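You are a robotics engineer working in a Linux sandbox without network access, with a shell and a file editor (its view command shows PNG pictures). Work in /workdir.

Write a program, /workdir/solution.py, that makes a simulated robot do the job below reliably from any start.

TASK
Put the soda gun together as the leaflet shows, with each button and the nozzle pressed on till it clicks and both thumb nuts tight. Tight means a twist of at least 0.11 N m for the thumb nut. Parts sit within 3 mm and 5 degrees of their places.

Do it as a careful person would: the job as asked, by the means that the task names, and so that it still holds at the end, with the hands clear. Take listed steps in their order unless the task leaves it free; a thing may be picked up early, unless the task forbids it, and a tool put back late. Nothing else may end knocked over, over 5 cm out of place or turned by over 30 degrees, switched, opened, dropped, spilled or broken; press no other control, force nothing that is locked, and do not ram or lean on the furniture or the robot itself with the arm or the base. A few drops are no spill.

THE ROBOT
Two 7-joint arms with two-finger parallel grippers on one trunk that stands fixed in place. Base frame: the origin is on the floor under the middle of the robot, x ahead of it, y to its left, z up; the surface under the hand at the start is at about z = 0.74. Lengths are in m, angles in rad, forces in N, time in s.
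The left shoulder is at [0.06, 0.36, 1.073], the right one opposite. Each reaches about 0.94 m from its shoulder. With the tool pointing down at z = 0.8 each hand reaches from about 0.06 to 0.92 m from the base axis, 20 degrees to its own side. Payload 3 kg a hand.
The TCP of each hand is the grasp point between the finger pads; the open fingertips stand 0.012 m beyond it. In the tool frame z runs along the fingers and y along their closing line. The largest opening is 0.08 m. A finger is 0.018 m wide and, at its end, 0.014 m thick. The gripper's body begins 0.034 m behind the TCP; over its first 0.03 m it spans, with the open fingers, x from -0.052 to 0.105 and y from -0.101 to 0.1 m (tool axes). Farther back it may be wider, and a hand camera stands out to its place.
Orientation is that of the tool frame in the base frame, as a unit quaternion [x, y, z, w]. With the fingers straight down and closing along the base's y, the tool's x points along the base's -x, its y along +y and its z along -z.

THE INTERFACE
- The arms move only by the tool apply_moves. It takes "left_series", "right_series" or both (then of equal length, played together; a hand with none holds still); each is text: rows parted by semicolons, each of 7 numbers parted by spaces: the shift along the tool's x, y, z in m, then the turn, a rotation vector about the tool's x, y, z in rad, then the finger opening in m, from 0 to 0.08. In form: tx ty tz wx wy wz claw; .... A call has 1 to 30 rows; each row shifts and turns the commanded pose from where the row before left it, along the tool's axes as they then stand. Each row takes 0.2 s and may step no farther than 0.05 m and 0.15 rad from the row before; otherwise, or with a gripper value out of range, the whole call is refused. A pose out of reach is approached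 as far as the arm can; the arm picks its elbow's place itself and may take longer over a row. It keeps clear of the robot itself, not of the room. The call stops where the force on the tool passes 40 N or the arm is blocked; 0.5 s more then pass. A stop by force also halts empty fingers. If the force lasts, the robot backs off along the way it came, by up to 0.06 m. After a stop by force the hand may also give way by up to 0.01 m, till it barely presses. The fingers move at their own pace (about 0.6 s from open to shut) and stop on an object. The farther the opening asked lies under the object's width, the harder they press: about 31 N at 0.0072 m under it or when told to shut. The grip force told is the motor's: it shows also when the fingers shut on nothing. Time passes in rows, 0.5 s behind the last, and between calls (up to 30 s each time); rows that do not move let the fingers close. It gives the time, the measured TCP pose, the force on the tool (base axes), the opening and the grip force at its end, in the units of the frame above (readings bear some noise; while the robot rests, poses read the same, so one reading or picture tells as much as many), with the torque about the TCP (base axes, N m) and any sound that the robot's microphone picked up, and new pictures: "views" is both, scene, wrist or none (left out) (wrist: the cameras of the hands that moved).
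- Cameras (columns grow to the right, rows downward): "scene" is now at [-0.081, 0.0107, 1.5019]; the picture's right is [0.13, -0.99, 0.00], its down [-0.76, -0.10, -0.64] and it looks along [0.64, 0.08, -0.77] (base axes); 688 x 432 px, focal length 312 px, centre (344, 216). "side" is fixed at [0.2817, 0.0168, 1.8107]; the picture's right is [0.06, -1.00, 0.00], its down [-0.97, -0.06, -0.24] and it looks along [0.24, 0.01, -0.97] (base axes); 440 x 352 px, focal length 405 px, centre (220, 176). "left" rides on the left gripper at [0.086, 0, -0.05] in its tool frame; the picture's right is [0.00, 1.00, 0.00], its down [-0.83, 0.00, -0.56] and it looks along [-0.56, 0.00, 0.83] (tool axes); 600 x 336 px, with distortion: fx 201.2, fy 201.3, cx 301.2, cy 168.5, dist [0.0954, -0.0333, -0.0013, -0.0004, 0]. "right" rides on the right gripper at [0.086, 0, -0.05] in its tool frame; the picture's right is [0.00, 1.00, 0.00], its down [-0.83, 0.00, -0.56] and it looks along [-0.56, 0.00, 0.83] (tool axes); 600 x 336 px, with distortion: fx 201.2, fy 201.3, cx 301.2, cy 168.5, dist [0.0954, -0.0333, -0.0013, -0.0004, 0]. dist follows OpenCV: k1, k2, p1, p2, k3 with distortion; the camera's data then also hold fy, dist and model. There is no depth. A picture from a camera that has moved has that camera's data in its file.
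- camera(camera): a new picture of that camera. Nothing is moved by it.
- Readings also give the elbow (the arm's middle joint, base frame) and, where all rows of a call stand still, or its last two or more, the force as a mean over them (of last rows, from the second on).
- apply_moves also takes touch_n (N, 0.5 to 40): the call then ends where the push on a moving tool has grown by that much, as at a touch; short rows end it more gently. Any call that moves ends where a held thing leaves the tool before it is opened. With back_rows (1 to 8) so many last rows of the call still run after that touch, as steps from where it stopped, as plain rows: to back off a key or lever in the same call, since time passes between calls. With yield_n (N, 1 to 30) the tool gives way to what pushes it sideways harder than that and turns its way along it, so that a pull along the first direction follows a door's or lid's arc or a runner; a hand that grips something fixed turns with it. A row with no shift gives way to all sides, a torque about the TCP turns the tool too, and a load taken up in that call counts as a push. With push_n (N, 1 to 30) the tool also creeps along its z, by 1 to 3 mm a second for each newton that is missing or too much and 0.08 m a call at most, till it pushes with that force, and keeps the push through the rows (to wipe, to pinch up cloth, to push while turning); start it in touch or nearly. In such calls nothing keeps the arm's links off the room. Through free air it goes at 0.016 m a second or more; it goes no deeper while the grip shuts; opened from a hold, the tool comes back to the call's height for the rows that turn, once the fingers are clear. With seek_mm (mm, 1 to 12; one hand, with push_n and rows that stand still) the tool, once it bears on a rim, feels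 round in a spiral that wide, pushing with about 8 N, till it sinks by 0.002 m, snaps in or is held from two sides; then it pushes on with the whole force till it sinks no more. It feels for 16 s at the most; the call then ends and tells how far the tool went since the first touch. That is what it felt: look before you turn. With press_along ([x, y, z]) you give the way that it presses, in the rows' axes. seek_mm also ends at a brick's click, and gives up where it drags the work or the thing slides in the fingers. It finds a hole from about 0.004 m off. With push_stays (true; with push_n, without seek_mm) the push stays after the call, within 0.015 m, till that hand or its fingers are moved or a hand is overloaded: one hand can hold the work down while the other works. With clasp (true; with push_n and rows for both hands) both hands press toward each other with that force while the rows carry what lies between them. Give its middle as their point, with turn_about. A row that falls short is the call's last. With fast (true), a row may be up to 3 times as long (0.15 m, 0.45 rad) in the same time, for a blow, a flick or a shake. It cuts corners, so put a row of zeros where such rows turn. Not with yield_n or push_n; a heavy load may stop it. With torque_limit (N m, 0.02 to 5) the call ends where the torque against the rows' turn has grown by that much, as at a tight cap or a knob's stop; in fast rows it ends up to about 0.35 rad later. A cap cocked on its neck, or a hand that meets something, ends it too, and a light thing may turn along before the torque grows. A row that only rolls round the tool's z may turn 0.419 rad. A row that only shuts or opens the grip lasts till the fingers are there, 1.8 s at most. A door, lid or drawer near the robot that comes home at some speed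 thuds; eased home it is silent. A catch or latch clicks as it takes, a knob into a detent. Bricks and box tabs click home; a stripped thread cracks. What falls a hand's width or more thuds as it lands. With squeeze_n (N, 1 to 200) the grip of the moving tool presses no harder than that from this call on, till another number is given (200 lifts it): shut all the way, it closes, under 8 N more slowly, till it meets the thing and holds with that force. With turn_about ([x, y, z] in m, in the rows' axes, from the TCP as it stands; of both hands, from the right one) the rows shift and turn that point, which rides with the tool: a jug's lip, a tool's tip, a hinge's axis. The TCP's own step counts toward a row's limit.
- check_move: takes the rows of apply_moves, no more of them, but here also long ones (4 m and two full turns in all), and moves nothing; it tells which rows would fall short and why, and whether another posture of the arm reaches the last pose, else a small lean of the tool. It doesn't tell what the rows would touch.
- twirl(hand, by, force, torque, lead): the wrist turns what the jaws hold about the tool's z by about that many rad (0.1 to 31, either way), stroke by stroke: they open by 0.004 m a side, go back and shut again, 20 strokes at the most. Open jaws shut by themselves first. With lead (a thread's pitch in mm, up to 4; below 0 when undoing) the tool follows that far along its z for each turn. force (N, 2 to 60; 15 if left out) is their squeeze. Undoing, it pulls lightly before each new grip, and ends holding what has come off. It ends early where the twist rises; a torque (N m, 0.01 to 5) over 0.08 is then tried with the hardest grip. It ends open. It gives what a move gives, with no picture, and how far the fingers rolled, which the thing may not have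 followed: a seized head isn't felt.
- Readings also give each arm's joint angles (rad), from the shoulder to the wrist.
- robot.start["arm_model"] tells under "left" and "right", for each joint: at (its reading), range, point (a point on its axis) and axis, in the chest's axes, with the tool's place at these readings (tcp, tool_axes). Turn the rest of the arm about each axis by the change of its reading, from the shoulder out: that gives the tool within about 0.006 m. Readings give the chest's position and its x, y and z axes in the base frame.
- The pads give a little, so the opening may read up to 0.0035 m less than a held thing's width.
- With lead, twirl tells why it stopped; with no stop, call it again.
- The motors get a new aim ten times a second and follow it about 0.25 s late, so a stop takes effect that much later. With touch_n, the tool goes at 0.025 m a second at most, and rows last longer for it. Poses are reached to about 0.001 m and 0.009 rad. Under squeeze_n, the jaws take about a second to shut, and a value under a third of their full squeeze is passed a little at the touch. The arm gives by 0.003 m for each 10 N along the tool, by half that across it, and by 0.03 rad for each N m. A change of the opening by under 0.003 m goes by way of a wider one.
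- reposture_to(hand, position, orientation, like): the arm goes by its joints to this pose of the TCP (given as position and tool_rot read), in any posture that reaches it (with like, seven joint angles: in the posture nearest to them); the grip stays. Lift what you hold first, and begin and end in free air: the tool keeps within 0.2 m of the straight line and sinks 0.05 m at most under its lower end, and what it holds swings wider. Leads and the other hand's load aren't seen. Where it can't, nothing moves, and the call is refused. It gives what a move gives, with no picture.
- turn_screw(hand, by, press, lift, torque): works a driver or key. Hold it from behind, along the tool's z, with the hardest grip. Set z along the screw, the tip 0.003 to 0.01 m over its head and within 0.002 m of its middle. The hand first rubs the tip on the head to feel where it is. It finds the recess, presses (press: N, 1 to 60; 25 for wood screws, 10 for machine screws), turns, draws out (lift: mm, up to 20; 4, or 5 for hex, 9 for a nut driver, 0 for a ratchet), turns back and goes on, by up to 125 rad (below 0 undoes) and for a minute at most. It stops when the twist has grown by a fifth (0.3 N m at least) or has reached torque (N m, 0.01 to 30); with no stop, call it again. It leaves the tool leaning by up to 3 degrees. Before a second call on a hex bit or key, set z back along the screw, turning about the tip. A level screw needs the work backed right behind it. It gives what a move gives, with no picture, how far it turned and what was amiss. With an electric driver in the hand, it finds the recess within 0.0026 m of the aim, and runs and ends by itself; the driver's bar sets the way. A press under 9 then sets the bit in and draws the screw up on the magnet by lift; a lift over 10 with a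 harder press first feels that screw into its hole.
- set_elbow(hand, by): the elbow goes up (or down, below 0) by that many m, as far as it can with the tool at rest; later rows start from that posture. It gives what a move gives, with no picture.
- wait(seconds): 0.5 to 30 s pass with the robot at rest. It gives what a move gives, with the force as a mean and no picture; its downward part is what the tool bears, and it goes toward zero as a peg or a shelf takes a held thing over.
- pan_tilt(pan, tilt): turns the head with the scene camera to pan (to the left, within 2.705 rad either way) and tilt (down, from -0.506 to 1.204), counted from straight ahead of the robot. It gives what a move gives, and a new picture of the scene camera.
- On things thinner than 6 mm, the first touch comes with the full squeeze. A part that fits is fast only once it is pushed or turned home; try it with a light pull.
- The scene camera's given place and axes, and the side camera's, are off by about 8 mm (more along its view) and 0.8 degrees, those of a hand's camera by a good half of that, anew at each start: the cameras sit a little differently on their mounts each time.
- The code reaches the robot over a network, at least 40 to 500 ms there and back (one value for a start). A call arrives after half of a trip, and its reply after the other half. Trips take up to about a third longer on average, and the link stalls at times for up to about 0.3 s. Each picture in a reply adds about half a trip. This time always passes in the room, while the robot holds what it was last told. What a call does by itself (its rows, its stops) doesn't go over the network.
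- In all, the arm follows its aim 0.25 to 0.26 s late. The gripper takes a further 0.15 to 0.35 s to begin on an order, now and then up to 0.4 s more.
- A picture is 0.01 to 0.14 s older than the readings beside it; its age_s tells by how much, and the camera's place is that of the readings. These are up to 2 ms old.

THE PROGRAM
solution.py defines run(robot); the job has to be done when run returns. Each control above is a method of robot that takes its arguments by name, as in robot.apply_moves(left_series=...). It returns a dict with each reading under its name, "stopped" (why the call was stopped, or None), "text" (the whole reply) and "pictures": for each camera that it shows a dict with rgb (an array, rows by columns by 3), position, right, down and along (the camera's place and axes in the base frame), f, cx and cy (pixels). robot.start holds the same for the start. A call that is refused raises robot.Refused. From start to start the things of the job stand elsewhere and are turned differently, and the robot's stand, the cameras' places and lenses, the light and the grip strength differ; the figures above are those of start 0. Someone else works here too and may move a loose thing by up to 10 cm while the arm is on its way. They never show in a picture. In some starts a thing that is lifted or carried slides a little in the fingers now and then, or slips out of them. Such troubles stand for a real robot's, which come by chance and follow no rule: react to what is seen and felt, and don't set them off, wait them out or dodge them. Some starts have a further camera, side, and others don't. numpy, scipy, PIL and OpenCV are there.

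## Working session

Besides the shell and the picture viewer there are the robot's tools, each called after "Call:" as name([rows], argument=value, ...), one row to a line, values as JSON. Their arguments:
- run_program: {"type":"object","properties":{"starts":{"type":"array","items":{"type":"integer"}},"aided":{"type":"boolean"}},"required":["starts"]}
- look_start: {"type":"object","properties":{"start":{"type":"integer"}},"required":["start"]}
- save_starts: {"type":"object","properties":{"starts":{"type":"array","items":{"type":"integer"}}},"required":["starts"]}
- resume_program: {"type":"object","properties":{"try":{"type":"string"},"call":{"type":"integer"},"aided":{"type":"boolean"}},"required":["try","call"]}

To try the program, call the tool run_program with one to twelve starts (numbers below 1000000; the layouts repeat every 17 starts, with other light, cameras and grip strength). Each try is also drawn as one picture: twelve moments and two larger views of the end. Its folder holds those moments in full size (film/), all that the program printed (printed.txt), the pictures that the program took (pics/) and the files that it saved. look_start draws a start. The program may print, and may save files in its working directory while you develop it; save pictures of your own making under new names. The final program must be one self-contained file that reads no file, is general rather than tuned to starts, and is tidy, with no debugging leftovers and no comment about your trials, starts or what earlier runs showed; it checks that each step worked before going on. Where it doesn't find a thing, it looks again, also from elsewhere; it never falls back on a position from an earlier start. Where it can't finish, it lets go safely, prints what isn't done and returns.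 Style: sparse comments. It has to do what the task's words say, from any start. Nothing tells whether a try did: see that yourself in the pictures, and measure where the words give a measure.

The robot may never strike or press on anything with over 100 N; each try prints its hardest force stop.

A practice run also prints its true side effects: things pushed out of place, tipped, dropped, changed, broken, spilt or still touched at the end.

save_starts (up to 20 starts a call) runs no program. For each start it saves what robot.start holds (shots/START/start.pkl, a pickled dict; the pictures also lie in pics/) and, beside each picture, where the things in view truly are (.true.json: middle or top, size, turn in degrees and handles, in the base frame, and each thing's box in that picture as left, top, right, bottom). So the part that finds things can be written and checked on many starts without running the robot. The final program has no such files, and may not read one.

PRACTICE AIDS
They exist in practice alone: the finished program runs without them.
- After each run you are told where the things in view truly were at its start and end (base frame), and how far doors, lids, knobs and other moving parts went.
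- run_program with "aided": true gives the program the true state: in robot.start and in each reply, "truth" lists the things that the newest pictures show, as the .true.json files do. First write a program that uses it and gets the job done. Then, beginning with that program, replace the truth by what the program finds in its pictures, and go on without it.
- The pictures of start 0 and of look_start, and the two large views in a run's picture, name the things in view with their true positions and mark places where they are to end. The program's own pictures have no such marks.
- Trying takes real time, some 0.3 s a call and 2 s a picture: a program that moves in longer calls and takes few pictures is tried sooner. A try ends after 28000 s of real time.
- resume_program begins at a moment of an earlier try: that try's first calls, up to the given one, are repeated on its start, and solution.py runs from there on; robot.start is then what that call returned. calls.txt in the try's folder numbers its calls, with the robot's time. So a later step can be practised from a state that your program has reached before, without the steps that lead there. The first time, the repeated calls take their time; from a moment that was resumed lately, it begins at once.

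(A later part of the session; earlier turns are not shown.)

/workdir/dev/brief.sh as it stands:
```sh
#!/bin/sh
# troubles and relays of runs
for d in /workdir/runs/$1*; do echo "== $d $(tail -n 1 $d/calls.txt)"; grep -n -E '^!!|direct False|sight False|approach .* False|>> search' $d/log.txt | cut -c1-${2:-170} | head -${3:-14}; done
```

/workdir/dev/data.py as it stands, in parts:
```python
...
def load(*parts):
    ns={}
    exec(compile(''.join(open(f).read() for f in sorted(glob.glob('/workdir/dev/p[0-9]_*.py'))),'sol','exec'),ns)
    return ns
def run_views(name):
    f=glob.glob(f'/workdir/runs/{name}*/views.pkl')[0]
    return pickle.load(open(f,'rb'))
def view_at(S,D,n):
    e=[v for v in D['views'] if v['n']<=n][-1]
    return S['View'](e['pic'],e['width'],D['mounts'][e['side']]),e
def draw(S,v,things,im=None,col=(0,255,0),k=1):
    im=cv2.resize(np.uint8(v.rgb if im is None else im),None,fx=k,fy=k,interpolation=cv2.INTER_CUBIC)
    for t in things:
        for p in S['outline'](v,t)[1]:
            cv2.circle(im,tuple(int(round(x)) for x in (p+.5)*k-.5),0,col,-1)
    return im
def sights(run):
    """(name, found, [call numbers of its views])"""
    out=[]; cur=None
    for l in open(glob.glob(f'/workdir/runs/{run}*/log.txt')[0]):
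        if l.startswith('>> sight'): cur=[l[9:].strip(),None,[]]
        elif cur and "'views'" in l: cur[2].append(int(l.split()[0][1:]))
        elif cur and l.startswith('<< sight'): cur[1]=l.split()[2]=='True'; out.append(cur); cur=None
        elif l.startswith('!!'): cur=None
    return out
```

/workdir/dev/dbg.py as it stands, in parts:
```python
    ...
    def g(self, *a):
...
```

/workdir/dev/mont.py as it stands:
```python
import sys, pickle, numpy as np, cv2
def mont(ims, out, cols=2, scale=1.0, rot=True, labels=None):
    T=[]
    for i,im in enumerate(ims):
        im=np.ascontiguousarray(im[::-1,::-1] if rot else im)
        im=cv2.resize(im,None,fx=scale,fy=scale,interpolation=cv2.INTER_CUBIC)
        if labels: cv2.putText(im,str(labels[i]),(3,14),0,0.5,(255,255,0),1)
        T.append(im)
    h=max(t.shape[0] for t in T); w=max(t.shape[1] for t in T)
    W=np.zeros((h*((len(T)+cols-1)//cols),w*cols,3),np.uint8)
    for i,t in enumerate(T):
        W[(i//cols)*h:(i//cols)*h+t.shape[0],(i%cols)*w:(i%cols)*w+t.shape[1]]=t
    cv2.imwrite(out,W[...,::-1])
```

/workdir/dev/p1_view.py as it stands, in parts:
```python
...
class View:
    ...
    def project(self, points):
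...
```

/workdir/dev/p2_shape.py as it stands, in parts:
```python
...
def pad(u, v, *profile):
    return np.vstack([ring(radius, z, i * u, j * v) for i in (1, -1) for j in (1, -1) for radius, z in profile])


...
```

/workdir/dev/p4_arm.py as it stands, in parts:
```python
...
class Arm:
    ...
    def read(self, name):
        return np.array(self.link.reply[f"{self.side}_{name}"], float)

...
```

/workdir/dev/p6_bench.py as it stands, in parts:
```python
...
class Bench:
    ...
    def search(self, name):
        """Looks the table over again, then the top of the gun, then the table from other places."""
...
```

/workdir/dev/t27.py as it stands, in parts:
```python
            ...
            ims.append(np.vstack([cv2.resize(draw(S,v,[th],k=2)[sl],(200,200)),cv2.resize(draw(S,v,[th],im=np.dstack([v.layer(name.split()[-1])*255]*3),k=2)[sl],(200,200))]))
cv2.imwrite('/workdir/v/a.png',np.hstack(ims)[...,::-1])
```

Call:
run_program(starts=[56,57,61,64,65,53,54,59])

```text
start 56: the program ran to its end; ended at 989 s after 361 calls; force stops 0; side effects: none; picture: runs/024_start56/film.png
truly, at the start (base frame, m): button plate middle [0.44, -0.092, 0.744], turned 71.0 degrees; red button middle [0.566, 0.122, 0.748], turned -32.0 degrees; green button middle [0.509, 0.257, 0.748], turned -45.0 degrees; blue button middle [0.615, 0.167, 0.748], turned 178.0 degrees; yellow button middle [0.635, 0.272, 0.748], turned -157.0 degrees; white button middle [0.752, 0.137, 0.748], turned 8.0 degrees; orange button middle [0.598, -0.019, 0.748], turned -114.0 degrees; thumb nut middle [0.815, 0.186, 0.75], turned 139.0 degrees; thumb nut middle [0.724, -0.21, 0.75], turned 109.0 degrees; nozzle middle [0.768, 0.3, 0.765], turned 168.0 degrees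; leaflet middle [0.933, -0.078, 0.873], turned -98.0 degrees; nozzle rest middle [0.767, 0.291, 0.747], turned -94.0 degrees; yellow dasher middle [0.573, 0.493, 0.776], turned 90.0 degrees
truly, at the end (base frame, m): button plate middle [0.684, 0.021, 0.81], turned 90.0 degrees; red button middle [0.696, 0.046, 0.816], turned -71.0 degrees; green button middle [0.696, 0.02, 0.816], turned -58.0 degrees; blue button middle [0.696, -0.006, 0.816], turned 172.0 degrees; yellow button middle [0.67, 0.046, 0.816], turned -176.0 degrees; white button middle [0.67, 0.02, 0.816], turned 57.0 degrees; orange button middle [0.67, -0.006, 0.816], turned -74.0 degrees; thumb nut middle [0.683, 0.075, 0.825], turned 101.0 degrees; thumb nut middle [0.683, -0.035, 0.825], turned 135.0 degrees; nozzle middle [0.683, 0.115, 0.787], turned -177.0 degrees; yellow dasher middle [0.573, 0.493, 0.776], turned 90.0 degrees
nozzle: the left arm was stopped: stopped in row 2 (left hand): the force on the tool changed by as much as was asked; the commanded pose now lies on the row's line, as far along as the tool got
The soda gun is assembled.
gun [682.8, 19.8] 89.98 cpu 27

start 57: the program ran to its end; ended at 995 s after 354 calls; force stops 0; side effects: none; picture: runs/024_start57/film.png
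truly, at the start (base frame, m): button plate middle [0.453, -0.31, 0.744], turned -70.0 degrees; red button middle [0.357, 0.183, 0.748], turned -78.0 degrees; green button middle [0.708, 0.17, 0.748], turned -11.0 degrees; blue button middle [0.448, 0.105, 0.748], turned -133.0 degrees; yellow button middle [0.534, 0.097, 0.748], turned -24.0 degrees; white button middle [0.503, 0.197, 0.748], turned 42.0 degrees; orange button middle [0.721, 0.005, 0.748], turned -81.0 degrees; thumb nut middle [0.42, -0.186, 0.75], turned -70.0 degrees; thumb nut middle [0.349, 0.006, 0.75], turned -18.0 degrees; nozzle middle [0.639, 0.111, 0.765], turned 141.0 degrees; nozzle rest middle [0.635, 0.103, 0.747], turned -121.0 degrees; yellow dasher middle [0.523, 0.443, 0.776], turned 90.0 degrees; dust cap middle [0.608, 0.455, 0.75], turned 90.0 degrees; dust cap middle [0.668, 0.455, 0.75], turned 90.0 degrees; red dasher middle [0.523, 0.501, 0.776], turned 90.0 degrees; leaflet middle [0.88, -0.01, 0.873], turned -91.0 degrees
truly, at the end (base frame, m): button plate middle [0.632, -0.03, 0.81], turned -90.0 degrees; red button middle [0.646, -0.004, 0.816], turned -86.0 degrees; green button middle [0.646, -0.03, 0.816], turned -50.0 degrees; blue button middle [0.646, -0.056, 0.816], turned -110.0 degrees; yellow button middle [0.62, -0.004, 0.816], turned -25.0 degrees; white button middle [0.62, -0.03, 0.816], turned 32.0 degrees; orange button middle [0.62, -0.056, 0.816], turned 19.0 degrees; thumb nut middle [0.633, -0.085, 0.825], turned -103.0 degrees; thumb nut middle [0.633, 0.025, 0.825], turned -24.0 degrees; nozzle middle [0.633, 0.065, 0.787], turned -6.0 degrees; yellow dasher middle [0.523, 0.443, 0.776], turned 90.0 degrees; red dasher middle [0.523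, 0.501, 0.776], turned 90.0 degrees; purple dasher middle [0.523, 0.559, 0.776], turned 90.0 degrees; drying block middle [0.523, 0.53, 0.75], turned -90.0 degrees
nozzle: no hand can get at it
The soda gun is assembled.
gun [633.6, -29.7] 89.99 cpu 31

start 61: the program ran to its end; ended at 1032 s after 294 calls; force stops 0; side effects: none; picture: runs/024_start61/film.png
truly, at the start (base frame, m): button plate middle [0.398, -0.276, 0.744], turned 138.0 degrees; red button middle [0.549, 0.039, 0.748], turned 34.0 degrees; green button middle [0.457, 0.008, 0.748], turned -59.0 degrees; blue button middle [0.454, 0.1, 0.748], turned 81.0 degrees; yellow button middle [0.762, 0.125, 0.748], turned 130.0 degrees; white button middle [0.352, 0.21, 0.748], turned -21.0 degrees; orange button middle [0.592, 0.372, 0.748], turned 100.0 degrees; thumb nut middle [0.537, -0.151, 0.75], turned -38.0 degrees; thumb nut middle [0.563, 0.125, 0.75], turned 54.0 degrees; nozzle middle [0.667, 0.228, 0.765], turned 147.0 degrees; leaflet middle [0.811, -0.147, 0.873], turned -91.0 degrees; nozzle rest middle [0.663, 0.22, 0.747], turned -115.0 degrees; yellow dasher middle [0.523, 0.443, 0.776], turned 90.0 degrees; dust cap middle [0.608, 0.455, 0.75], turned 90.0 degrees; dust cap middle [0.668, 0.455, 0.75], turned 90.0 degrees; red dasher middle [0.523, 0.501, 0.776], turned 90.0 degrees
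truly, at the end (base frame, m): button plate middle [0.633, -0.029, 0.81], turned 90.0 degrees; red button middle [0.646, -0.004, 0.816], turned 43.0 degrees; green button middle [0.646, -0.03, 0.816], turned -74.0 degrees; blue button middle [0.646, -0.056, 0.816], turned 88.0 degrees; yellow button middle [0.62, -0.004, 0.816], turned 123.0 degrees; white button middle [0.62, -0.03, 0.816], turned -35.0 degrees; orange button middle [0.62, -0.056, 0.816], turned 54.0 degrees; thumb nut middle [0.633, -0.085, 0.825], turned -29.0 degrees; thumb nut middle [0.633, 0.025, 0.825], turned -6.0 degrees; nozzle middle [0.633, 0.065, 0.787], turned -174.0 degrees; yellow dasher middle [0.523, 0.443, 0.776], turned 90.0 degrees; red dasher middle [0.523, 0.501, 0.776], turned 90.0 degrees; purple dasher middle [0.523, 0.559, 0.776], turned 90.0 degrees; drying block middle [0.523, 0.53, 0.75], turned -90.0 degrees
The soda gun is assembled.
gun [633.2, -30.1] 89.92 cpu 26

start 64: the program ran to its end; ended at 1104 s after 384 calls; force stops 0; side effects: none; picture: runs/024_start64/film.png
truly, at the start (base frame, m): button plate middle [0.515, -0.248, 0.744], turned -59.0 degrees; red button middle [0.41, 0.044, 0.748], turned -38.0 degrees; green button middle [0.506, 0.045, 0.748], turned 91.0 degrees; blue button middle [0.484, -0.067, 0.748], turned 30.0 degrees; yellow button middle [0.807, -0.035, 0.748], turned -18.0 degrees; white button middle [0.745, 0.053, 0.748], turned 123.0 degrees; orange button middle [0.799, -0.174, 0.748], turned 100.0 degrees; thumb nut middle [0.689, -0.078, 0.75], turned 139.0 degrees; thumb nut middle [0.658, 0.033, 0.75], turned 40.0 degrees; nozzle middle [0.765, 0.124, 0.765], turned -167.0 degrees; yellow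 dasher middle [0.623, 0.343, 0.776], turned 90.0 degrees; nozzle rest middle [0.768, 0.115, 0.747], turned -69.0 degrees; red dasher middle [0.623, 0.401, 0.776], turned 90.0 degrees; dust cap middle [0.708, 0.355, 0.75], turned 90.0 degrees; drying block middle [0.623, 0.43, 0.75], turned -90.0 degrees; dust cap middle [0.768, 0.355, 0.75], turned 90.0 degrees
truly, at the end (base frame, m): button plate middle [0.733, -0.13, 0.81], turned -90.0 degrees; red button middle [0.746, -0.104, 0.816], turned -58.0 degrees; green button middle [0.746, -0.13, 0.816], turned 73.0 degrees; blue button middle [0.746, -0.156, 0.816], turned 28.0 degrees; yellow button middle [0.72, -0.104, 0.816], turned -150.0 degrees; white button middle [0.72, -0.13, 0.816], turned 123.0 degrees; orange button middle [0.72, -0.156, 0.816], turned 122.0 degrees; thumb nut middle [0.733, -0.185, 0.825], turned 115.0 degrees; thumb nut middle [0.733, -0.075, 0.825], turned -22.0 degrees; nozzle middle [0.733, -0.035, 0.787], turned 19.0 degrees; red dasher middle [0.623, 0.401, 0.776], turned 90.0 degrees; yellow dasher middle [0.623, 0.343, 0.776], turned 90.0 degrees; purple dasher middle [0.623, 0.459, 0.776], turned 90.0 degrees
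rear nut: no hand can get at it
The soda gun is assembled.
gun [733.6, -129.1] 90.16 cpu 52

start 65: the program ran to its end; ended at 931 s after 334 calls; force stops 0; side effects: none; picture: runs/024_start65/film.png
truly, at the start (base frame, m): button plate middle [0.606, -0.288, 0.744], turned -63.0 degrees; red button middle [0.515, 0.113, 0.748], turned 118.0 degrees; green button middle [0.427, 0.372, 0.748], turned -78.0 degrees; blue button middle [0.545, -0.069, 0.748], turned 140.0 degrees; yellow button middle [0.598, 0.082, 0.748], turned -116.0 degrees; white button middle [0.581, -0.015, 0.748], turned -92.0 degrees; orange button middle [0.635, 0.187, 0.748], turned 169.0 degrees; thumb nut middle [0.464, 0.068, 0.75], turned -47.0 degrees; thumb nut middle [0.607, -0.071, 0.75], turned -123.0 degrees; nozzle middle [0.692, 0.289, 0.765], turned -161.0 degrees; yellow dasher middle [0.573, 0.493, 0.776], turned 90.0 degrees; nozzle rest middle [0.696, 0.281, 0.747], turned -63.0 degrees; red dasher middle [0.573, 0.551, 0.776], turned 90.0 degrees; dust cap middle [0.658, 0.505, 0.75], turned 90.0 degrees; drying block middle [0.573, 0.58, 0.75], turned -90.0 degrees; purple dasher middle [0.573, 0.609, 0.776], turned 90.0 degrees
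truly, at the end (base frame, m): button plate middle [0.684, 0.02, 0.81], turned 90.0 degrees; red button middle [0.696, 0.046, 0.816], turned 79.0 degrees; green button middle [0.696, 0.02, 0.816], turned -103.0 degrees; blue button middle [0.696, -0.006, 0.816], turned 150.0 degrees; yellow button middle [0.67, 0.046, 0.816], turned -114.0 degrees; white button middle [0.67, 0.02, 0.816], turned -120.0 degrees; orange button middle [0.67, -0.006, 0.816], turned -166.0 degrees; thumb nut middle [0.683, 0.075, 0.825], turned -60.0 degrees; thumb nut middle [0.683, -0.035, 0.825], turned -111.0 degrees; nozzle middle [0.683, 0.115, 0.787], turned -60.0 degrees; yellow dasher middle [0.573, 0.493, 0.776], turned 90.0 degrees
The soda gun is assembled.
gun [683.5, 19.7] 90.03 cpu 26

start 53: the program ran to its end; ended at 1617 s after 642 calls; force stops 0; side effects: none; picture: runs/024_start53/film.png
truly, at the start (base frame, m): button plate middle [0.696, -0.252, 0.744], turned -37.0 degrees; red button middle [0.491, 0.177, 0.748], turned 142.0 degrees; green button middle [0.77, 0.117, 0.748], turned 55.0 degrees; blue button middle [0.555, 0.14, 0.748], turned -62.0 degrees; yellow button middle [0.583, 0.256, 0.748], turned 28.0 degrees; white button middle [0.586, 0.363, 0.748], turned -154.0 degrees; orange button middle [0.528, -0.001, 0.748], turned -70.0 degrees; thumb nut middle [0.614, 0.036, 0.75], turned -108.0 degrees; thumb nut middle [0.691, 0.159, 0.75], turned -23.0 degrees; nozzle middle [0.723, 0.255, 0.765], turned -177.0 degrees; nozzle rest middle [0.724, 0.246, 0.747], turned -79.0 degrees; yellow dasher middle [0.623, 0.493, 0.776], turned 90.0 degrees; red dasher middle [0.623, 0.551, 0.776], turned 90.0 degrees; dust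 cap middle [0.708, 0.505, 0.75], turned 90.0 degrees; dust cap middle [0.768, 0.505, 0.75], turned 90.0 degrees; drying block middle [0.623, 0.58, 0.75], turned -90.0 degrees
truly, at the end (base frame, m): button plate middle [0.734, 0.02, 0.81], turned -90.0 degrees; red button middle [0.746, 0.046, 0.816], turned 144.0 degrees; green button middle [0.746, 0.02, 0.816], turned -102.0 degrees; blue button middle [0.746, -0.006, 0.816], turned -65.0 degrees; yellow button middle [0.72, 0.046, 0.816], turned 88.0 degrees; white button middle [0.72, 0.02, 0.816], turned -148.0 degrees; orange button middle [0.72, -0.006, 0.816], turned -76.0 degrees; thumb nut middle [0.733, -0.035, 0.825], turned -121.0 degrees; thumb nut middle [0.733, 0.075, 0.825], turned -32.0 degrees; nozzle middle [0.733, 0.115, 0.787], turned 0.0 degrees
yellow: the left arm was stopped: stopped in row 2 (left hand): the held thing left the tool; the commanded pose is now the measured one
rear nut: the right arm was stopped: stopped in row 1 (right hand): the held thing left the tool; the commanded pose is now the measured one
nozzle: the left arm was stopped: stopped in row 4 (left hand): the held thing left the tool; the commanded pose is now the measured one
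nozzle: it did not click
The soda gun is assembled.
gun [733.4, 20.4] 90.06 cpu 57

start 54: the program ran to its end; ended at 967 s after 327 calls; force stops 0; side effects: none; picture: runs/024_start54/film.png
truly, at the start (base frame, m): button plate middle [0.577, -0.021, 0.744], turned -23.0 degrees; red button middle [0.848, 0.22, 0.748], turned 34.0 degrees; green button middle [0.576, 0.141, 0.748], turned -97.0 degrees; blue button middle [0.692, 0.071, 0.748], turned 176.0 degrees; yellow button middle [0.669, 0.286, 0.748], turned -98.0 degrees; white button middle [0.853, 0.344, 0.748], turned -116.0 degrees; orange button middle [0.733, 0.154, 0.748], turned -53.0 degrees; thumb nut middle [0.683, 0.154, 0.75], turned -160.0 degrees; thumb nut middle [0.614, -0.304, 0.75], turned 64.0 degrees; nozzle middle [0.761, 0.242, 0.765], turned -164.0 degrees; nozzle rest middle [0.765, 0.234, 0.747], turned -67.0 degrees; yellow dasher middle [0.673, 0.493, 0.776], turned 90.0 degrees
truly, at the end (base frame, m): button plate middle [0.783, 0.021, 0.81], turned -90.0 degrees; red button middle [0.796, 0.046, 0.816], turned -38.0 degrees; green button middle [0.796, 0.02, 0.816], turned -109.0 degrees; blue button middle [0.796, -0.006, 0.816], turned 175.0 degrees; yellow button middle [0.77, 0.046, 0.816], turned -122.0 degrees; white button middle [0.77, 0.02, 0.816], turned -145.0 degrees; orange button middle [0.77, -0.006, 0.816], turned -91.0 degrees; thumb nut middle [0.783, 0.075, 0.825], turned 144.0 degrees; thumb nut middle [0.783, -0.035, 0.825], turned 170.0 degrees; nozzle middle [0.783, 0.115, 0.787], turned -111.0 degrees
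rear nut: the right arm was stopped: stopped in row 11 (right hand): the held thing left the tool; the commanded pose is now the measured one
The soda gun is assembled.
gun [783.9, 20.4] 90.03 cpu 37

start 59: the program ran to its end; ended at 1002 s after 351 calls; force stops 0; side effects: none; picture: runs/024_start59/film.png
truly, at the start (base frame, m): button plate middle [0.561, -0.222, 0.744], turned 126.0 degrees; red button middle [0.678, 0.044, 0.748], turned 122.0 degrees; green button middle [0.459, 0.004, 0.748], turned -177.0 degrees; blue button middle [0.418, 0.092, 0.748], turned 63.0 degrees; yellow button middle [0.411, 0.005, 0.748], turned -11.0 degrees; white button middle [0.551, -0.006, 0.748], turned 54.0 degrees; orange button middle [0.532, 0.202, 0.748], turned 87.0 degrees; thumb nut middle [0.646, 0.003, 0.75], turned 99.0 degrees; thumb nut middle [0.539, -0.094, 0.75], turned 24.0 degrees; nozzle middle [0.611, 0.149, 0.765], turned -163.0 degrees; yellow dasher middle [0.573, 0.393, 0.776], turned 90.0 degrees; nozzle rest middle [0.615, 0.141, 0.747], turned -66.0 degrees; dust cap middle [0.658, 0.405, 0.75], turned 90.0 degrees; red dasher middle [0.573, 0.451, 0.776], turned 90.0 degrees; dust cap middle [0.718, 0.405, 0.75], turned 90.0 degrees; dust cap middle [0.658, 0.465, 0.75], turned 90.0 degrees
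truly, at the end (base frame, m): button plate middle [0.683, -0.081, 0.81], turned -90.0 degrees; red button middle [0.696, -0.054, 0.816], turned 124.0 degrees; green button middle [0.696, -0.08, 0.816], turned -154.0 degrees; blue button middle [0.696, -0.106, 0.816], turned 67.0 degrees; yellow button middle [0.67, -0.054, 0.816], turned -28.0 degrees; white button middle [0.67, -0.08, 0.816], turned 71.0 degrees; orange button middle [0.67, -0.106, 0.816], turned 84.0 degrees; thumb nut middle [0.683, -0.025, 0.825], turned 45.0 degrees; thumb nut middle [0.683, -0.135, 0.825], turned -5.0 degrees; nozzle middle [0.683, 0.015, 0.787], turned -11.0 degrees; yellow dasher middle [0.573, 0.393, 0.776], turned 90.0 degrees; red dasher middle [0.573, 0.451, 0.776], turned 90.0 degrees; purple dasher middle [0.573, 0.509, 0.776], turned 90.0 degrees; drying block middle [0.573, 0.48, 0.75], turned -90.0 degrees
The soda gun is assembled.
gun [683.9, -79.8] 89.94 cpu 37
```

```bash
cd /workdir; cat > dev/nuts.py <<'EOF'
import sys, glob, re
for d in sorted(glob.glob(f'/workdir/runs/{sys.argv[1]}*/log.txt')):
    out=[]; cur=None
    for l in open(d):
        if l.startswith('>> mount_nut'): cur=[]; out.append(cur)
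        m=re.search(r"twirl.* p\[[^,]*, [^,]*, ([\d.]+)\].*'fingers rolled': ([\d.-]+)",l)
        if m: cur.append((float(m[2]),float(m[1]),'*' if 'asked' in l else ''))
        m=re.search(r"torque_limit.* g(\d+) m([\d.-]+)(.*)",l)
        if m: cur.append((0,0,f'g{m[1]} m{m[2]}'+('!' if len(m[3])>25 else '')))
    print(d.split('/')[-2], ' | '.join(f"{sum(c[0] for c in n):.1f} z{min(c[1] for c in n if c[1])}: "+' '.join(f'{c[0]:.1f}{c[2]}' if c[1] else c[2] for c in n) for n in out if n))
EOF
python3 dev/nuts.py 024; sh dev/brief.sh 024 150 12 2>/dev/null | sed 's/; the commanded.*//'
```

```text
024_start53 37.9 z99.0: 15.0 15.0 7.9* 0.0* g19 m0.08 | 37.8 z97.1: 15.0 15.0 7.7* 0.0* g20 m0.17
024_start54 37.8 z97.9: 15.0 15.0 7.8* 0.0* g24 m0.1 | 37.6 z98.2: 15.0 15.0 7.6* 0.0* g24 m0.15
024_start56 37.2 z99.8: 15.0 15.0 7.2* 0.0* g34 m0.14 | 37.2 z97.4: 15.0 13.9 8.3 0.0* 0.0* g34 m0.17
024_start57 37.2 z97.7: 15.0 15.0 7.2* 0.0* g36 m0.2 | 39.0 z98.6: 15.0 15.0 7.9* 1.1* 0.0* g36 m0.12
024_start59 38.3 z97.6: 15.0 15.0 7.9* 0.4* g30 m0.12 | 37.2 z97.2: 15.0 13.4* 2.8* 6.0* 0.0* g30 m0.02
024_start61 38.1 z98.7: 15.0 15.0 8.1* 0.0* g33 m0.14 | 38.2 z97.4: 15.0 15.0 8.2* 0.0* g33 m0.15
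024_start64 38.0 z97.8: 15.0 7.6* 15.0 0.3* 0.0* g36 m0.13 | 37.0 z97.1: 15.0 14.0 8.0* 0.0* g35 m0.21
024_start65 39.8 z100.5: 15.0 15.0 8.1* 1.4* 0.4* g35 m0.05 | 38.0 z97.3: 15.0 15.0 8.0* 0.0* g35 m0.11
== /workdir/runs/024_start53 642 1617.1 s reposture_to
174:!! mount_button the left arm was stopped: stopped in row 2 (left hand): the held thing left the tool
176:>> search yellow
199:<< plan_for yellow cost 0.52 left (0.0, 0.0168, 0.5, 0.0, -1.35) take [400.8, 320.0, 16.8] 4.46 put [595.6, -34.9, 16.8] 4.02 direct False
239:<< plan_for yellow cost 0.53 right (0.0, 0.014, 0.0, 0.0, 0.0) take [600.0, -29.2, 14.0] 0.78 put [598.0, -32.0, 14.0] 1.57 direct False
270:<< plan_for yellow cost 0.79 left (0.0, 0.0168, 0.5, 0.0, -1.35) take [598.0, -29.6, 16.8] 4.71 put [595.6, -34.9, 16.8] 4.02 direct False
510:!! mount_nut the right arm was stopped: stopped in row 1 (right hand): the held thing left the tool
512:>> search rear nut
533:<< plan_for rear nut cost 0.58 left (0.0, 0.0168, 0.5, 0.0, -1.35) take [639.7, 3.2, 16.8] 0.10 put [596.1, -3.3, 16.8] 4.19 direct False
574:<< plan_for rear nut cost 0.52 left (0.0, 0.0171, 0.0, 0.0, 0.0) take [600.7, -3.3, 17.1] 5.67 put [598.0, 0.0, 17.1] 6.28 direct False
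602:<< plan_for rear nut cost 0.61 left (0.0, 0.0167, 0.4008, 0.0, -1.0821) take [598.0, 2.0, 16.7] 4.71 put [596.4, -2.7, 16.7] 4.19 direct False
693:!! mount_nozzle the left arm was stopped: stopped in row 4 (left hand): the held thing left the tool
695:>> search nozzle
== /workdir/runs/024_start54 327 967.1 s reposture_to
306:!! mount_nut the right arm was stopped: stopped in row 11 (right hand): the held thing left the tool
308:>> search rear nut
329:<< plan_for rear nut cost 0.51 right (0.0, 0.0168, 0.5, 0.0, -1.35) take [643.4, -137.1, 16.8] 5.75 put [596.1, 3.3, 16.8] 2.09 direct False
== /workdir/runs/024_start56 361 989.0 s reposture_to
393:!! mount_nozzle the left arm was stopped: stopped in row 2 (left hand): the force on the tool changed by as much as was asked
== /workdir/runs/024_start57 354 994.9 s reposture_to
130:<< approach blue False
408:<< approach nozzle False
== /workdir/runs/024_start59 351 1001.5 s reposture_to
128:<< approach blue False
298:<< plan_for front nut cost 0.57 right (0.0, 0.0211, -0.4, 0.0, 0.0) take [645.9, 4.4, 21.1] 2.36 put [577.3, 1.8, 21.1] 1.92 direct False
379:<< approach rear nut False
395:<< approach rear nut False
== /workdir/runs/024_start61 294 1032.0 s reposture_to
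== /workdir/runs/024_start64 384 1104.2 s reposture_to
216:<< plan_for orange cost 0.82 right (0.0, 0.0247, 0.0, -0.2, 0.0) take [800.2, -174.2, 24.7] 0.11 put [596.3, -0.9, 24.7] 6.63 direct False
351:<< plan_for rear nut cost 0.85 left (0.0, 0.0245, -0.5, 0.0, 0.0) take [687.4, -77.1, 24.5] 3.11 put [596.5, -1.8, 24.5] 4.02 direct False
361:<< sight False 
362:>> search rear nut
395:<< plan_for rear nut cost 0.84 right (0.0, 0.0261, 0.4, 0.0, 0.0) take [687.3, -76.5, 26.1] 6.23 put [596.1, -0.0, 26.1] 6.29 direct False
== /workdir/runs/024_start65 334 931.0 s reposture_to
```

```bash
cd /workdir; grep -h -E 'twirl|seek_mm.: 3' runs/024_start59/log.txt runs/024_start53/log.txt | sed -E "s/'by': 15, 'force': 15, 'torque': 0.125, //; s/F\[[^]]*\] //" | cut -c1-150; echo; sed -n '385,396p' runs/024_start56/log.txt | cut -c1-200; echo; sed -n '396,432p' runs/024_start57/log.txt | grep -v '^#' | cut -c1-200; echo;  sed -n '693,800p' runs/024_start53/log.txt | grep -E '^[<>!]|push_n' | cut -c1-300
```

```text
#267 t488 l apply 3 {'push_n': 8, 'seek_mm': 3} p[683.1, -24.9, 101.4] w21.0 g30 m-0.02 j0.1 e0.22 {'the left tool went since the first touch': [0.0, 
#268 t538 l twirl 1 {'lead': 0.7346880455006329} p[682.6, -24.8, 100.5] w33.2 g0 m0.01 j0.5 e0.27 {'fingers rolled': 14.992, 'strokes': 6} 
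#269 t598 l twirl 1 {'lead': 0.359688045500628} p[683.3, -26.0, 98.9] w33.2 g0 m-0.05 j0.4 e0.25 {'fingers rolled': 14.992, 'strokes': 6} 
#270 t643 l twirl 1 {'lead': 0.05} p[683.3, -25.4, 97.6] w33.2 g0 m0.03 j0.2 e0.23 {'fingers rolled': 7.924, 'strokes': 6} the twist at the wrist rose
#271 t656 l twirl 1 {'lead': 0.05} p[683.0, -25.9, 97.6] w33.2 g0 m-0.01 j0.3 e0.24 {'fingers rolled': 0.401, 'strokes': 2} the twist at the wrist ros
#314 t738 r apply 3 {'push_n': 8, 'seek_mm': 3} p[683.6, -134.5, 100.7] w20.6 g30 m-0.01 j0.0 e-0.27 {'the right tool went since the first touch': [-0
#315 t789 r twirl 1 {'lead': 0.8} p[683.0, -135.7, 99.3] w32.9 g0 m0.01 j-0.3 e-0.22 {'fingers rolled': 14.992, 'strokes': 6} 
#316 t856 r twirl 1 {'lead': 0.5009789076509952} p[682.8, -135.1, 97.4] w32.9 g0 m-0.02 j0.1 e-0.28 {'fingers rolled': 13.439, 'strokes': 7} the twist
#317 t881 r twirl 1 {'lead': 0.05} p[683.1, -135.1, 97.2] w32.9 g0 m0.01 j0.1 e-0.28 {'fingers rolled': 2.775, 'strokes': 4} the twist at the wrist ro
#318 t927 r twirl 1 {'lead': 0.05} p[682.6, -135.6, 97.4] w32.9 g0 m0.02 j-0.3 e-0.24 {'fingers rolled': 6.021, 'strokes': 7} the twist at the wrist r
#319 t939 r twirl 1 {'lead': 0.05} p[682.3, -135.8, 97.6] w34.0 g0 m0.0 j-0.3 e-0.24 {'fingers rolled': 0.017, 'strokes': 2} the twist at the wrist ro
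#335 t651 r apply 3 {'push_n': 10, 'seek_mm': 3} p[733.6, -20.4, 79.7] w57.7 g20 m-0.01 j-0.1 e-0.21 {'the right tool went since the first touch': [-0
#366 t704 l apply 3 {'push_n': 8, 'seek_mm': 3} p[733.5, 74.9, 102.0] w21.3 g19 m-0.01 j0.2 e0.27 {'the left tool went since the first touch': [0.0002
#367 t755 l twirl 1 {'lead': 0.8} p[732.7, 75.0, 100.5] w33.1 g0 m0.0 j0.5 e0.31 {'fingers rolled': 14.992, 'strokes': 6} 
#368 t814 l twirl 1 {'lead': 0.4272938384748219} p[732.9, 74.9, 99.6] w34.1 g0 m0.03 j0.4 e0.30 {'fingers rolled': 14.992, 'strokes': 6} 
#369 t860 l twirl 1 {'lead': 0.05229383847481691} p[732.8, 75.2, 99.0] w33.3 g0 m0.01 j0.2 e0.26 {'fingers rolled': 7.924, 'strokes': 6} the twist at 
#370 t872 l twirl 1 {'lead': 0.05} p[732.8, 75.3, 99.1] w33.2 g0 m-0.04 j0.2 e0.26 {'fingers rolled': 0.035, 'strokes': 2} the twist at the wrist rose
#507 t1159 r apply 3 {'push_n': 8, 'seek_mm': 3} p[732.4, -35.2, 101.4] w21.1 g20 m-0.02 j0.0 e-0.23 {'the right tool went since the first touch': [-0
#508 t1218 r twirl 1 {'lead': 0.8} p[732.7, -35.5, 99.1] w33.2 g0 m-0.02 j0.3 e-0.26 {'fingers rolled': 14.992, 'strokes': 7} 
#509 t1270 r twirl 1 {'lead': 0.32881379431059143} p[732.8, -34.7, 97.8] w34.1 g0 m0.03 j-0.1 e-0.21 {'fingers rolled': 14.992, 'strokes': 6} 
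#510 t1315 r twirl 1 {'lead': 0.05} p[733.2, -34.7, 97.2] w33.8 g0 m-0.04 j0.2 e-0.26 {'fingers rolled': 7.749, 'strokes': 5} the twist at the wrist r
#511 t1327 r twirl 1 {'lead': 0.05} p[733.2, -34.8, 97.1] w33.8 g0 m-0.01 j0.2 e-0.26 {'fingers rolled': 0.035, 'strokes': 2} the twist at the wrist r

>> mount_nozzle
#303 t896 l apply 4  p[771.6, 300.0, 141.1] F[0.3, 0.0, 0.3] w32.7 g34 m0.0 j0.3 e0.40  
#304 t898 l apply 7  p[682.2, 140.3, 138.5] F[0.2, -0.4, 0.0] w32.7 g34 m0.0 j0.3 e0.34  
#305 t899 l apply 2  p[682.8, 137.5, 113.3] F[-0.4, 1.1, -0.3] w32.7 g34 m0.01 j0.3 e0.34  
#306 t902 l apply 3 {'touch_n': 8} p[682.8, 138.6, 52.6] F[-0.2, -0.9, -0.8] w32.7 g34 m-0.01 j0.3 e0.34  
#307 t903 l apply 2 {'touch_n': 8} p[682.6, 137.5, 55.0] F[0.1, 0.0, -0.3] w32.7 g34 m0.0 j0.3 e0.34  
#308 t904 l apply 2 {'touch_n': 8} p[682.7, 138.2, 54.1] F[0.1, 0.8, -0.4] w32.7 g34 m-0.01 j0.3 e0.34  
#309 t905 l apply 2 {'touch_n': 8} p[683.3, 135.8, 55.2] F[0.0, 1.1, 0.1] w32.7 g34 m0.01 j0.3 e0.33  w 2 (left hand): the force on the tool changed by as much as was asked
!! mount_nozzle the left arm was stopped: stopped in row 2 (left hand): the force on the tool changed by as much as was asked; the commanded pose now lies on the row's line, as far along as the tool g
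#310 t906 l apply 3  p[683.2, 135.8, 55.1] F[0.6, 0.7, -0.8] w32.7 g34 m-0.01 j0.3 e0.33  
>> set_down
#311 t908 l apply 4  p[681.4, 134.1, 137.4] F[0.2, -0.3, 0.1] w32.7 g34 m0.0 j0.4 e0.34  

<< sight True [641.6, 108.4, 3.3] yaw 58 tilt 0
>> approach nozzle
<< approach nozzle False
>> plan_for nozzle
<< plan_for nozzle None direct True
>> sight nozzle
<< sight True [640.0, 111.1, 9.6] yaw 60 tilt 0
>> plan_for nozzle
<< plan_for nozzle cost 0.48 left (0.003, 0.0225, 0.36, 0.0, 0.0) take [639.4, 110.0, 32.1] 4.19 put [633.7, 64.1, 54.0] 4.71 direct True
>> sight nozzle
<< sight True [639.0, 110.6, 9.0] yaw 59 tilt 0
>> approach nozzle

!! mount_nozzle the left arm was stopped: stopped in row 4 (left hand): the held thing left the tool; the commanded pose is now the measured one
>> search nozzle
<< search [712.0, 300.4, -4.2] yaw 114 tilt 0
>> plan_for nozzle
<< plan_for nozzle cost 0.13 left (0.003, 0.0225, 0.36, 0.0, 0.0) take [712.5, 299.2, 18.3] 5.14 put [733.3, 114.2, 54.0] 4.71 direct True
>> sight nozzle
<< sight True [712.4, 298.8, -1.7] yaw 118 tilt 0
>> approach nozzle
<< approach nozzle True
>> grasp nozzle
>> mount_nozzle
#578 t1473 l apply 3 {'push_n': 26, 'seek_mm': 4} p[732.9, 129.7, 52.6] F[-0.2, 8.5, 2.0] w30.6 g19 m-0.05 j0.2 e0.31 {'the left tool went since the first touch': [-0.0001, -0.0001, -0.0005]} 
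#584 t1497 l apply 3 {'push_n': 30, 'seek_mm': 4} p[731.0, 129.6, 52.4] F[0.3, 6.6, -0.8] w30.6 g20 m-0.01 j0.2 e0.32 {'the left tool went since the first touch': [0.0003, -0.0001, 0.001]} 
#590 t1521 l apply 3 {'push_n': 30, 'seek_mm': 4} p[730.2, 129.5, 53.7] F[1.0, 9.8, 0.8] w30.6 g20 m0.02 j0.2 e0.32 {'the left tool went since the first touch': [-0.0004, 0.0, 0.0012]} 
!! mount_nozzle it did not click
>> set_down
>> plan_for nozzle
<< plan_for nozzle cost 0.51 left (0.003, 0.0225, 0.36, 0.0, 0.0) take [598.0, -1.2, 22.5] 4.71 put [733.3, 114.2, 54.0] 4.71 direct True
>> sight nozzle
<< sight True [602.8, -0.8, -0.1] yaw 169 tilt 0
>> plan_for nozzle
<< plan_for nozzle cost 0.15 left (0.003, 0.0225, 0.36, 0.0, 0.0) take [604.0, -1.1, 22.4] 6.10 put [733.3, 114.2, 54.0] 4.71 direct True
>> sight nozzle
<< sight True [603.4, -0.5, 0.1] yaw 170 tilt 0
>> approach nozzle
```

```bash
cd /workdir; grep -n -E '^#(56[89]|57[0-9]|584|590|62[5-9]|63[0-9]) ' runs/024_start53/log.txt | sed -E "s/ j-?[0-9.]+ e-?[0-9.]+//; s/^[0-9]+://" | cut -c1-330; echo; grep -E 'nozzle' runs/024_start56/log.txt | grep '^<<' | cut -c1-170;  grep -A3 '>> grasp nozzle' runs/02[04]*/log.txt | grep -E ' 3 (\{.squeeze[^}]*\})? ?p' | sed -E 's/.*(start[0-9]+).*(p\[[^]]*\]).* (w[0-9.]+).*/\1 \2 \3/' | tr '\n' ';'
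```

```text
#568 t1441 l apply 3 {'squeeze_n': 200} p[712.3, 296.5, 20.4] F[0.4, 0.8, -0.1] w30.6 g20 m0.0  
#569 t1443 l apply 4  p[711.8, 296.0, 141.2] F[0.6, -0.6, -0.2] w30.6 g20 m0.02  
#570 t1445 l apply 9  p[733.1, 139.0, 136.8] F[0.2, 0.5, -0.1] w30.6 g20 m0.01  
#571 t1446 l apply 2  p[733.1, 138.3, 113.8] F[-0.2, 0.2, 0.7] w30.6 g20 m0.0  
#572 t1450 l apply 3 {'touch_n': 8} p[733.3, 139.4, 55.2] F[-0.3, 0.0, 0.4] w30.6 g20 m0.02  
#573 t1451 l apply 2 {'touch_n': 8} p[733.3, 137.5, 53.0] F[0.6, -0.4, -0.5] w30.6 g20 m-0.04  
#574 t1452 l apply 2 {'touch_n': 8} p[733.1, 138.3, 53.1] F[-0.2, 0.3, -0.8] w30.6 g20 m-0.01  
#575 t1453 l apply 2 {'touch_n': 8} p[733.7, 130.6, 54.3] F[0.1, 0.1, -0.2] w30.6 g20 m0.0  
#576 t1454 l apply 2 {'touch_n': 8} p[732.9, 130.7, 53.3] F[-0.3, -0.2, 0.1] w30.6 g20 m-0.02  
#577 t1456 l apply 2 {'touch_n': 8} p[732.8, 131.7, 53.2] F[-0.1, -0.3, 0.3] w30.6 g20 m-0.01  
#578 t1473 l apply 3 {'push_n': 26, 'seek_mm': 4} p[732.9, 129.7, 52.6] F[-0.2, 8.5, 2.0] w30.6 g19 m-0.05 {'the left tool went since the first touch': [-0.0001, -0.0001, -0.0005]} 
#579 t1474 l apply 3  p[733.0, 130.0, 51.9] F[0.4, 5.5, 0.2] w30.6 g20 m-0.02  
#584 t1497 l apply 3 {'push_n': 30, 'seek_mm': 4} p[731.0, 129.6, 52.4] F[0.3, 6.6, -0.8] w30.6 g20 m-0.01 {'the left tool went since the first touch': [0.0003, -0.0001, 0.001]} 
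#590 t1521 l apply 3 {'push_n': 30, 'seek_mm': 4} p[730.2, 129.5, 53.7] F[1.0, 9.8, 0.8] w30.6 g20 m0.02 {'the left tool went since the first touch': [-0.0004, 0.0, 0.0012]} 
#625 t1584 l apply 2 {'touch_n': 8} p[605.0, -1.5, 22.8] F[0.2, -0.9, 0.6] w55.4 g0 m-0.02  
#626 t1585 l apply 3 {'squeeze_n': 200} p[605.1, -1.6, 22.9] F[0.1, 0.1, 0.6] w30.6 g20 m-0.02  
#627 t1587 l apply 4  p[606.0, 0.6, 142.7] F[-0.4, -1.2, 0.9] w30.6 g21 m0.0  
#628 t1588 l apply 4  p[605.0, -2.9, 136.6] F[-0.1, -0.8, -0.7] w30.6 g20 m-0.02  
#629 t1591 l repos 1  p[604.7, -1.5, 139.7] F[0.2, -0.6, 0.0] w30.6 g20 m0.04  
#630 t1594 l apply 11  p[735.9, 138.2, 140.0] F[0.1, 0.3, -0.2] w30.6 g20 m0.05  
#631 t1595 l apply 2  p[734.1, 137.4, 115.4] F[0.0, 0.6, -0.8] w30.6 g20 m0.03  
#632 t1599 l apply 3 {'touch_n': 8} p[733.0, 137.3, 52.2] F[-0.2, -0.6, -0.1] w30.6 g20 m0.0  
#633 t1600 l apply 2 {'touch_n': 8} p[733.0, 138.5, 53.3] F[0.0, 0.4, 0.2] w30.6 g20 m0.01  
#634 t1601 l apply 2 {'touch_n': 8} p[733.9, 131.6, 53.1] F[1.0, -0.6, -0.7] w30.6 g19 m-0.01  
#635 t1602 l apply 2 {'touch_n': 8} p[732.8, 132.2, 55.0] F[0.1, -0.7, -0.6] w30.6 g20 m0.01  
#636 t1603 l apply 2 {'touch_n': 8} p[733.8, 131.0, 53.9] F[0.1, 0.5, -0.6] w30.6 g20 m0.0  
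#637 t1608 l apply 3 {'push_n': 26, 'seek_mm': 4} p[732.9, 112.5, 54.1] F[0.0, 2.5, 0.0] w30.6 g20 m-0.05 {'the left tool went since the first touch': [-0.0003, -0.0067, 0.0002], 'heard': 'snap'}  row 3 (left hand): it sank and bears again, or is held from two sides
#638 t1610 l apply 3  p[732.9, 112.5, 54.1] F[-0.8, -0.1, 0.2] w55.5 g0 m0.0  
#639 t1612 l apply 3  p[733.7, 112.4, 94.6] F[-0.3, 0.9, 0.3] w55.5 g0 m-0.02  

<< learn gun [682.8, 19.8, 740.0] 89.98 mounts [[-1.2, -0.6, -3.8, -8.1, -6.4, -1.8, -33.4], [2.0, 0.6, 9.6, 4.0, 6.3, 7.4, -100.0]]{'nozzle': [767.2, 299.6], 'plate': [4
<< plan_for nozzle cost 0.37 left (0.003, 0.0225, 0.36, 0.0, 0.0) take [767.1, 298.3, 33.4] 4.63 put [682.8, 113.6, 54.0] 4.71 direct True
<< approach nozzle True
<< plan_for nozzle None direct True
<< plan_for nozzle cost 0.46 left (0.003, 0.0225, 0.36, 0.0, 0.0) take [579.5, 0.3, 32.8] 6.30 put [682.8, 113.6, 54.0] 4.71 direct True
<< approach nozzle True
start38 p[775.7, 209.6, 33.2] w30.6;start41 p[638.3, 155.5, 31.7] w30.6;start45 p[737.4, 139.8, 28.9] w30.7;start47 p[766.0, 122.5, 31.6] w30.6;start48 p[692.6, 286.7, 32.1] w30.6;start50 p[656.4, 148.4, 31.7] w30.5;start53 p[723.3, 254.2, 31.3] w30.5;start54 p[762.5, 241.3, 32.7] w30.6;start56 p[770.5, 298.8, 26.7] w32.7;start57 p[638.3, 108.8, 31.2] w30.4;start59 p[612.0, 146.6, 31.7] w30.3;
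```

```bash
cd /workdir; for f in runs/018*/log.txt runs/02[04]*/log.txt; do echo $f $(sed -n '/>> plan_for nozzle/,$p' $f | grep '<< sight' | sed 's/<< sight True//; s/tilt 0//' | tr '\n' '|'); done | sed 's/runs.//; s/.log.txt//' | cut -c1-200
```

```text
018_start19 [723.1, 254.9, 9.5] yaw 101 |
018_start20 [760.5, 242.6, 10.0] yaw 114 |
018_start25 [611.9, 149.5, 9.2] yaw 115 |
018_start26 [683.8, 110.8, 8.5] yaw 94 |
018_start29 [583.4, 33.7, 8.8] yaw 116 |
018_start30 [764.8, 123.2, 9.2] yaw 110 |
020_start34 [682.7, 233.8, 9.5] yaw 111 |
020_start35 [714.5, 156.4, 9.7] yaw 111 |
020_start38 [775.5, 211.3, 9.9] yaw 94 |
020_start39
020_start40
020_start41 [636.9, 157.3, 10.0] yaw 129 |
020_start44
020_start45 [738.6, 141.5, 6.8] yaw 52 |
020_start47 [764.1, 123.5, 9.3] yaw 110 |
020_start48 [691.1, 288.5, 9.6] yaw 117 |
020_start49 [583.4, 186.9, 9.6] yaw 105 |
020_start50 [656.4, 149.8, 9.1] yaw 101 |
024_start53 [722.6, 255.6, 9.0] yaw 100 | [712.4, 298.8, -1.7] yaw 118 | [602.8, -0.8, -0.1] yaw 169 | [603.4, -0.5, 0.1] yaw 170 |
024_start54 [761.8, 242.7, 10.2] yaw 114 |
024_start56 [770.6, 300.7, 4.9] yaw 86 | [578.3, 0.3, 10.3] yaw -179 | [578.3, 0.2, 9.8] yaw -180 |
024_start57 [641.6, 108.4, 3.3] yaw 58 | [640.0, 111.1, 9.6] yaw 60 | [639.0, 110.6, 9.0] yaw 59 |
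024_start59 [611.8, 149.2, 9.1] yaw 114 |
024_start61 [668.4, 227.2, 7.8] yaw 64 |
024_start64 [764.8, 124.7, 9.7] yaw 110 |
024_start65 [692.0, 288.5, 9.2] yaw 117 |
```

```bash
cd /workdir; sed -n '/>> plan_for nozzle/,$p' runs/024_start56/log.txt | sed -E "s/ j-?[0-9.]+ e-?[0-9.]+//" | grep -E "views|squeeze|touch_n.: 4|push_n|^<<|^>> set" | cut -c1-140; cd dev; cat > t28.py <<'EOF'
from data import *
S=load()
ims=[]
for spec in sys.argv[1:]:
    run,k=spec.split(':'); D=run_views(run)
    L=open(glob.glob(f'/workdir/runs/{run}*/log.txt')[0]).read()
    L=L[L.index('>> plan_for nozzle'):]
    res=[l for l in L.split('\n') if l.startswith('<< sight')]
    ss=[s for s in sights(run) if s[0]=='nozzle']
    l=res[int(k)]; p=np.array(eval(l[l.index('['):l.index(']')+1]))/1000+[0,0,.74]
    th=S['Thing'](S['NOZZLE'],p,np.radians(float(l.split('yaw')[1].split()[0])))
    col=[]
    for n in ss[int(k)][2]:
        v,e=view_at(S,D,n); c=v.project(p+[0,0,.015]).astype(int)
        im=np.pad(draw(S,v,[th],im=255*(v.rgb/255)**.6,k=3),((200,200),(200,200),(0,0)))
        col.append(im[c[1]*3+20:c[1]*3+380,c[0]*3+20:c[0]*3+380])
    ims.append(np.vstack(col))
cv2.imwrite('/workdir/v/a.png',np.hstack(ims)[...,::-1])
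EOF
python3 t28.py 024_start56:0 024_start56:2 024_start57:0 020_start45:0 024_start53:1
```

```text
<< plan_for nozzle cost 0.37 left (0.003, 0.0225, 0.36, 0.0, 0.0) take [767.1, 298.3, 33.4] 4.63 put [682.8, 113.6, 54.0] 4.71 direct True
#290 t876 l apply 1 {'views': 'wrist'} p[800.2, 189.4, 141.6] F[-0.1, 0.5, 0.8] w55.6 g0 m-0.04  
#292 t880 l apply 1 {'views': 'wrist'} p[675.5, 224.8, 138.6] F[-0.6, 0.1, 0.1] w55.6 g0 m0.02  
<< sight True [770.6, 300.7, 4.9] yaw 86 tilt 0
#299 t890 l apply 1 {'views': 'wrist'} p[769.7, 299.8, 57.0] F[-0.8, 0.1, -0.3] w55.6 g0 m0.01  
<< approach nozzle True
#302 t895 l apply 3 {'squeeze_n': 200} p[770.5, 298.8, 26.7] F[0.3, 0.5, 0.7] w32.7 g34 m-0.01  
>> set_down
#316 t918 l apply 6 {'touch_n': 4} p[577.8, -0.9, 26.5] F[0.3, 0.3, -0.1] w32.7 g34 m-0.01  w 4 (left hand): the force on the tool changed b
<< plan_for nozzle None direct True
#321 t926 l apply 1 {'views': 'wrist'} p[692.2, -23.6, 138.4] F[0.2, 0.3, -0.6] w55.9 g0 m0.02  
#323 t930 l apply 1 {'views': 'wrist'} p[642.9, 101.2, 138.9] F[0.9, -0.1, -0.1] w55.9 g0 m0.02  
<< sight True [578.3, 0.3, 10.3] yaw -179 tilt 0
<< plan_for nozzle cost 0.46 left (0.003, 0.0225, 0.36, 0.0, 0.0) take [579.5, 0.3, 32.8] 6.30 put [682.8, 113.6, 54.0] 4.71 direct True
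#325 t934 l apply 1 {'views': 'wrist'} p[692.7, -24.3, 141.8] F[-0.4, 0.2, 0.2] w55.9 g0 m0.02  
#327 t938 l apply 1 {'views': 'wrist'} p[643.3, 99.4, 138.7] F[-0.3, 0.0, 0.4] w55.9 g0 m-0.01  
<< sight True [578.3, 0.2, 9.8] yaw -180 tilt 0
#332 t946 l apply 1 {'views': 'wrist'} p[579.6, 0.5, 61.7] F[-0.5, -0.5, 0.4] w55.9 g0 m0.02  
<< approach nozzle True
#338 t954 l apply 3 {'squeeze_n': 200} p[579.0, 0.7, 32.8] F[0.2, -0.3, 0.2] w30.2 g34 m0.0  
#355 t980 l apply 3 {'push_n': 26, 'seek_mm': 4} p[683.0, 114.3, 54.3] F[0.4, 2.7, -0.3] w30.3 g34 m-0.04 {'the left tool went since the fir
```

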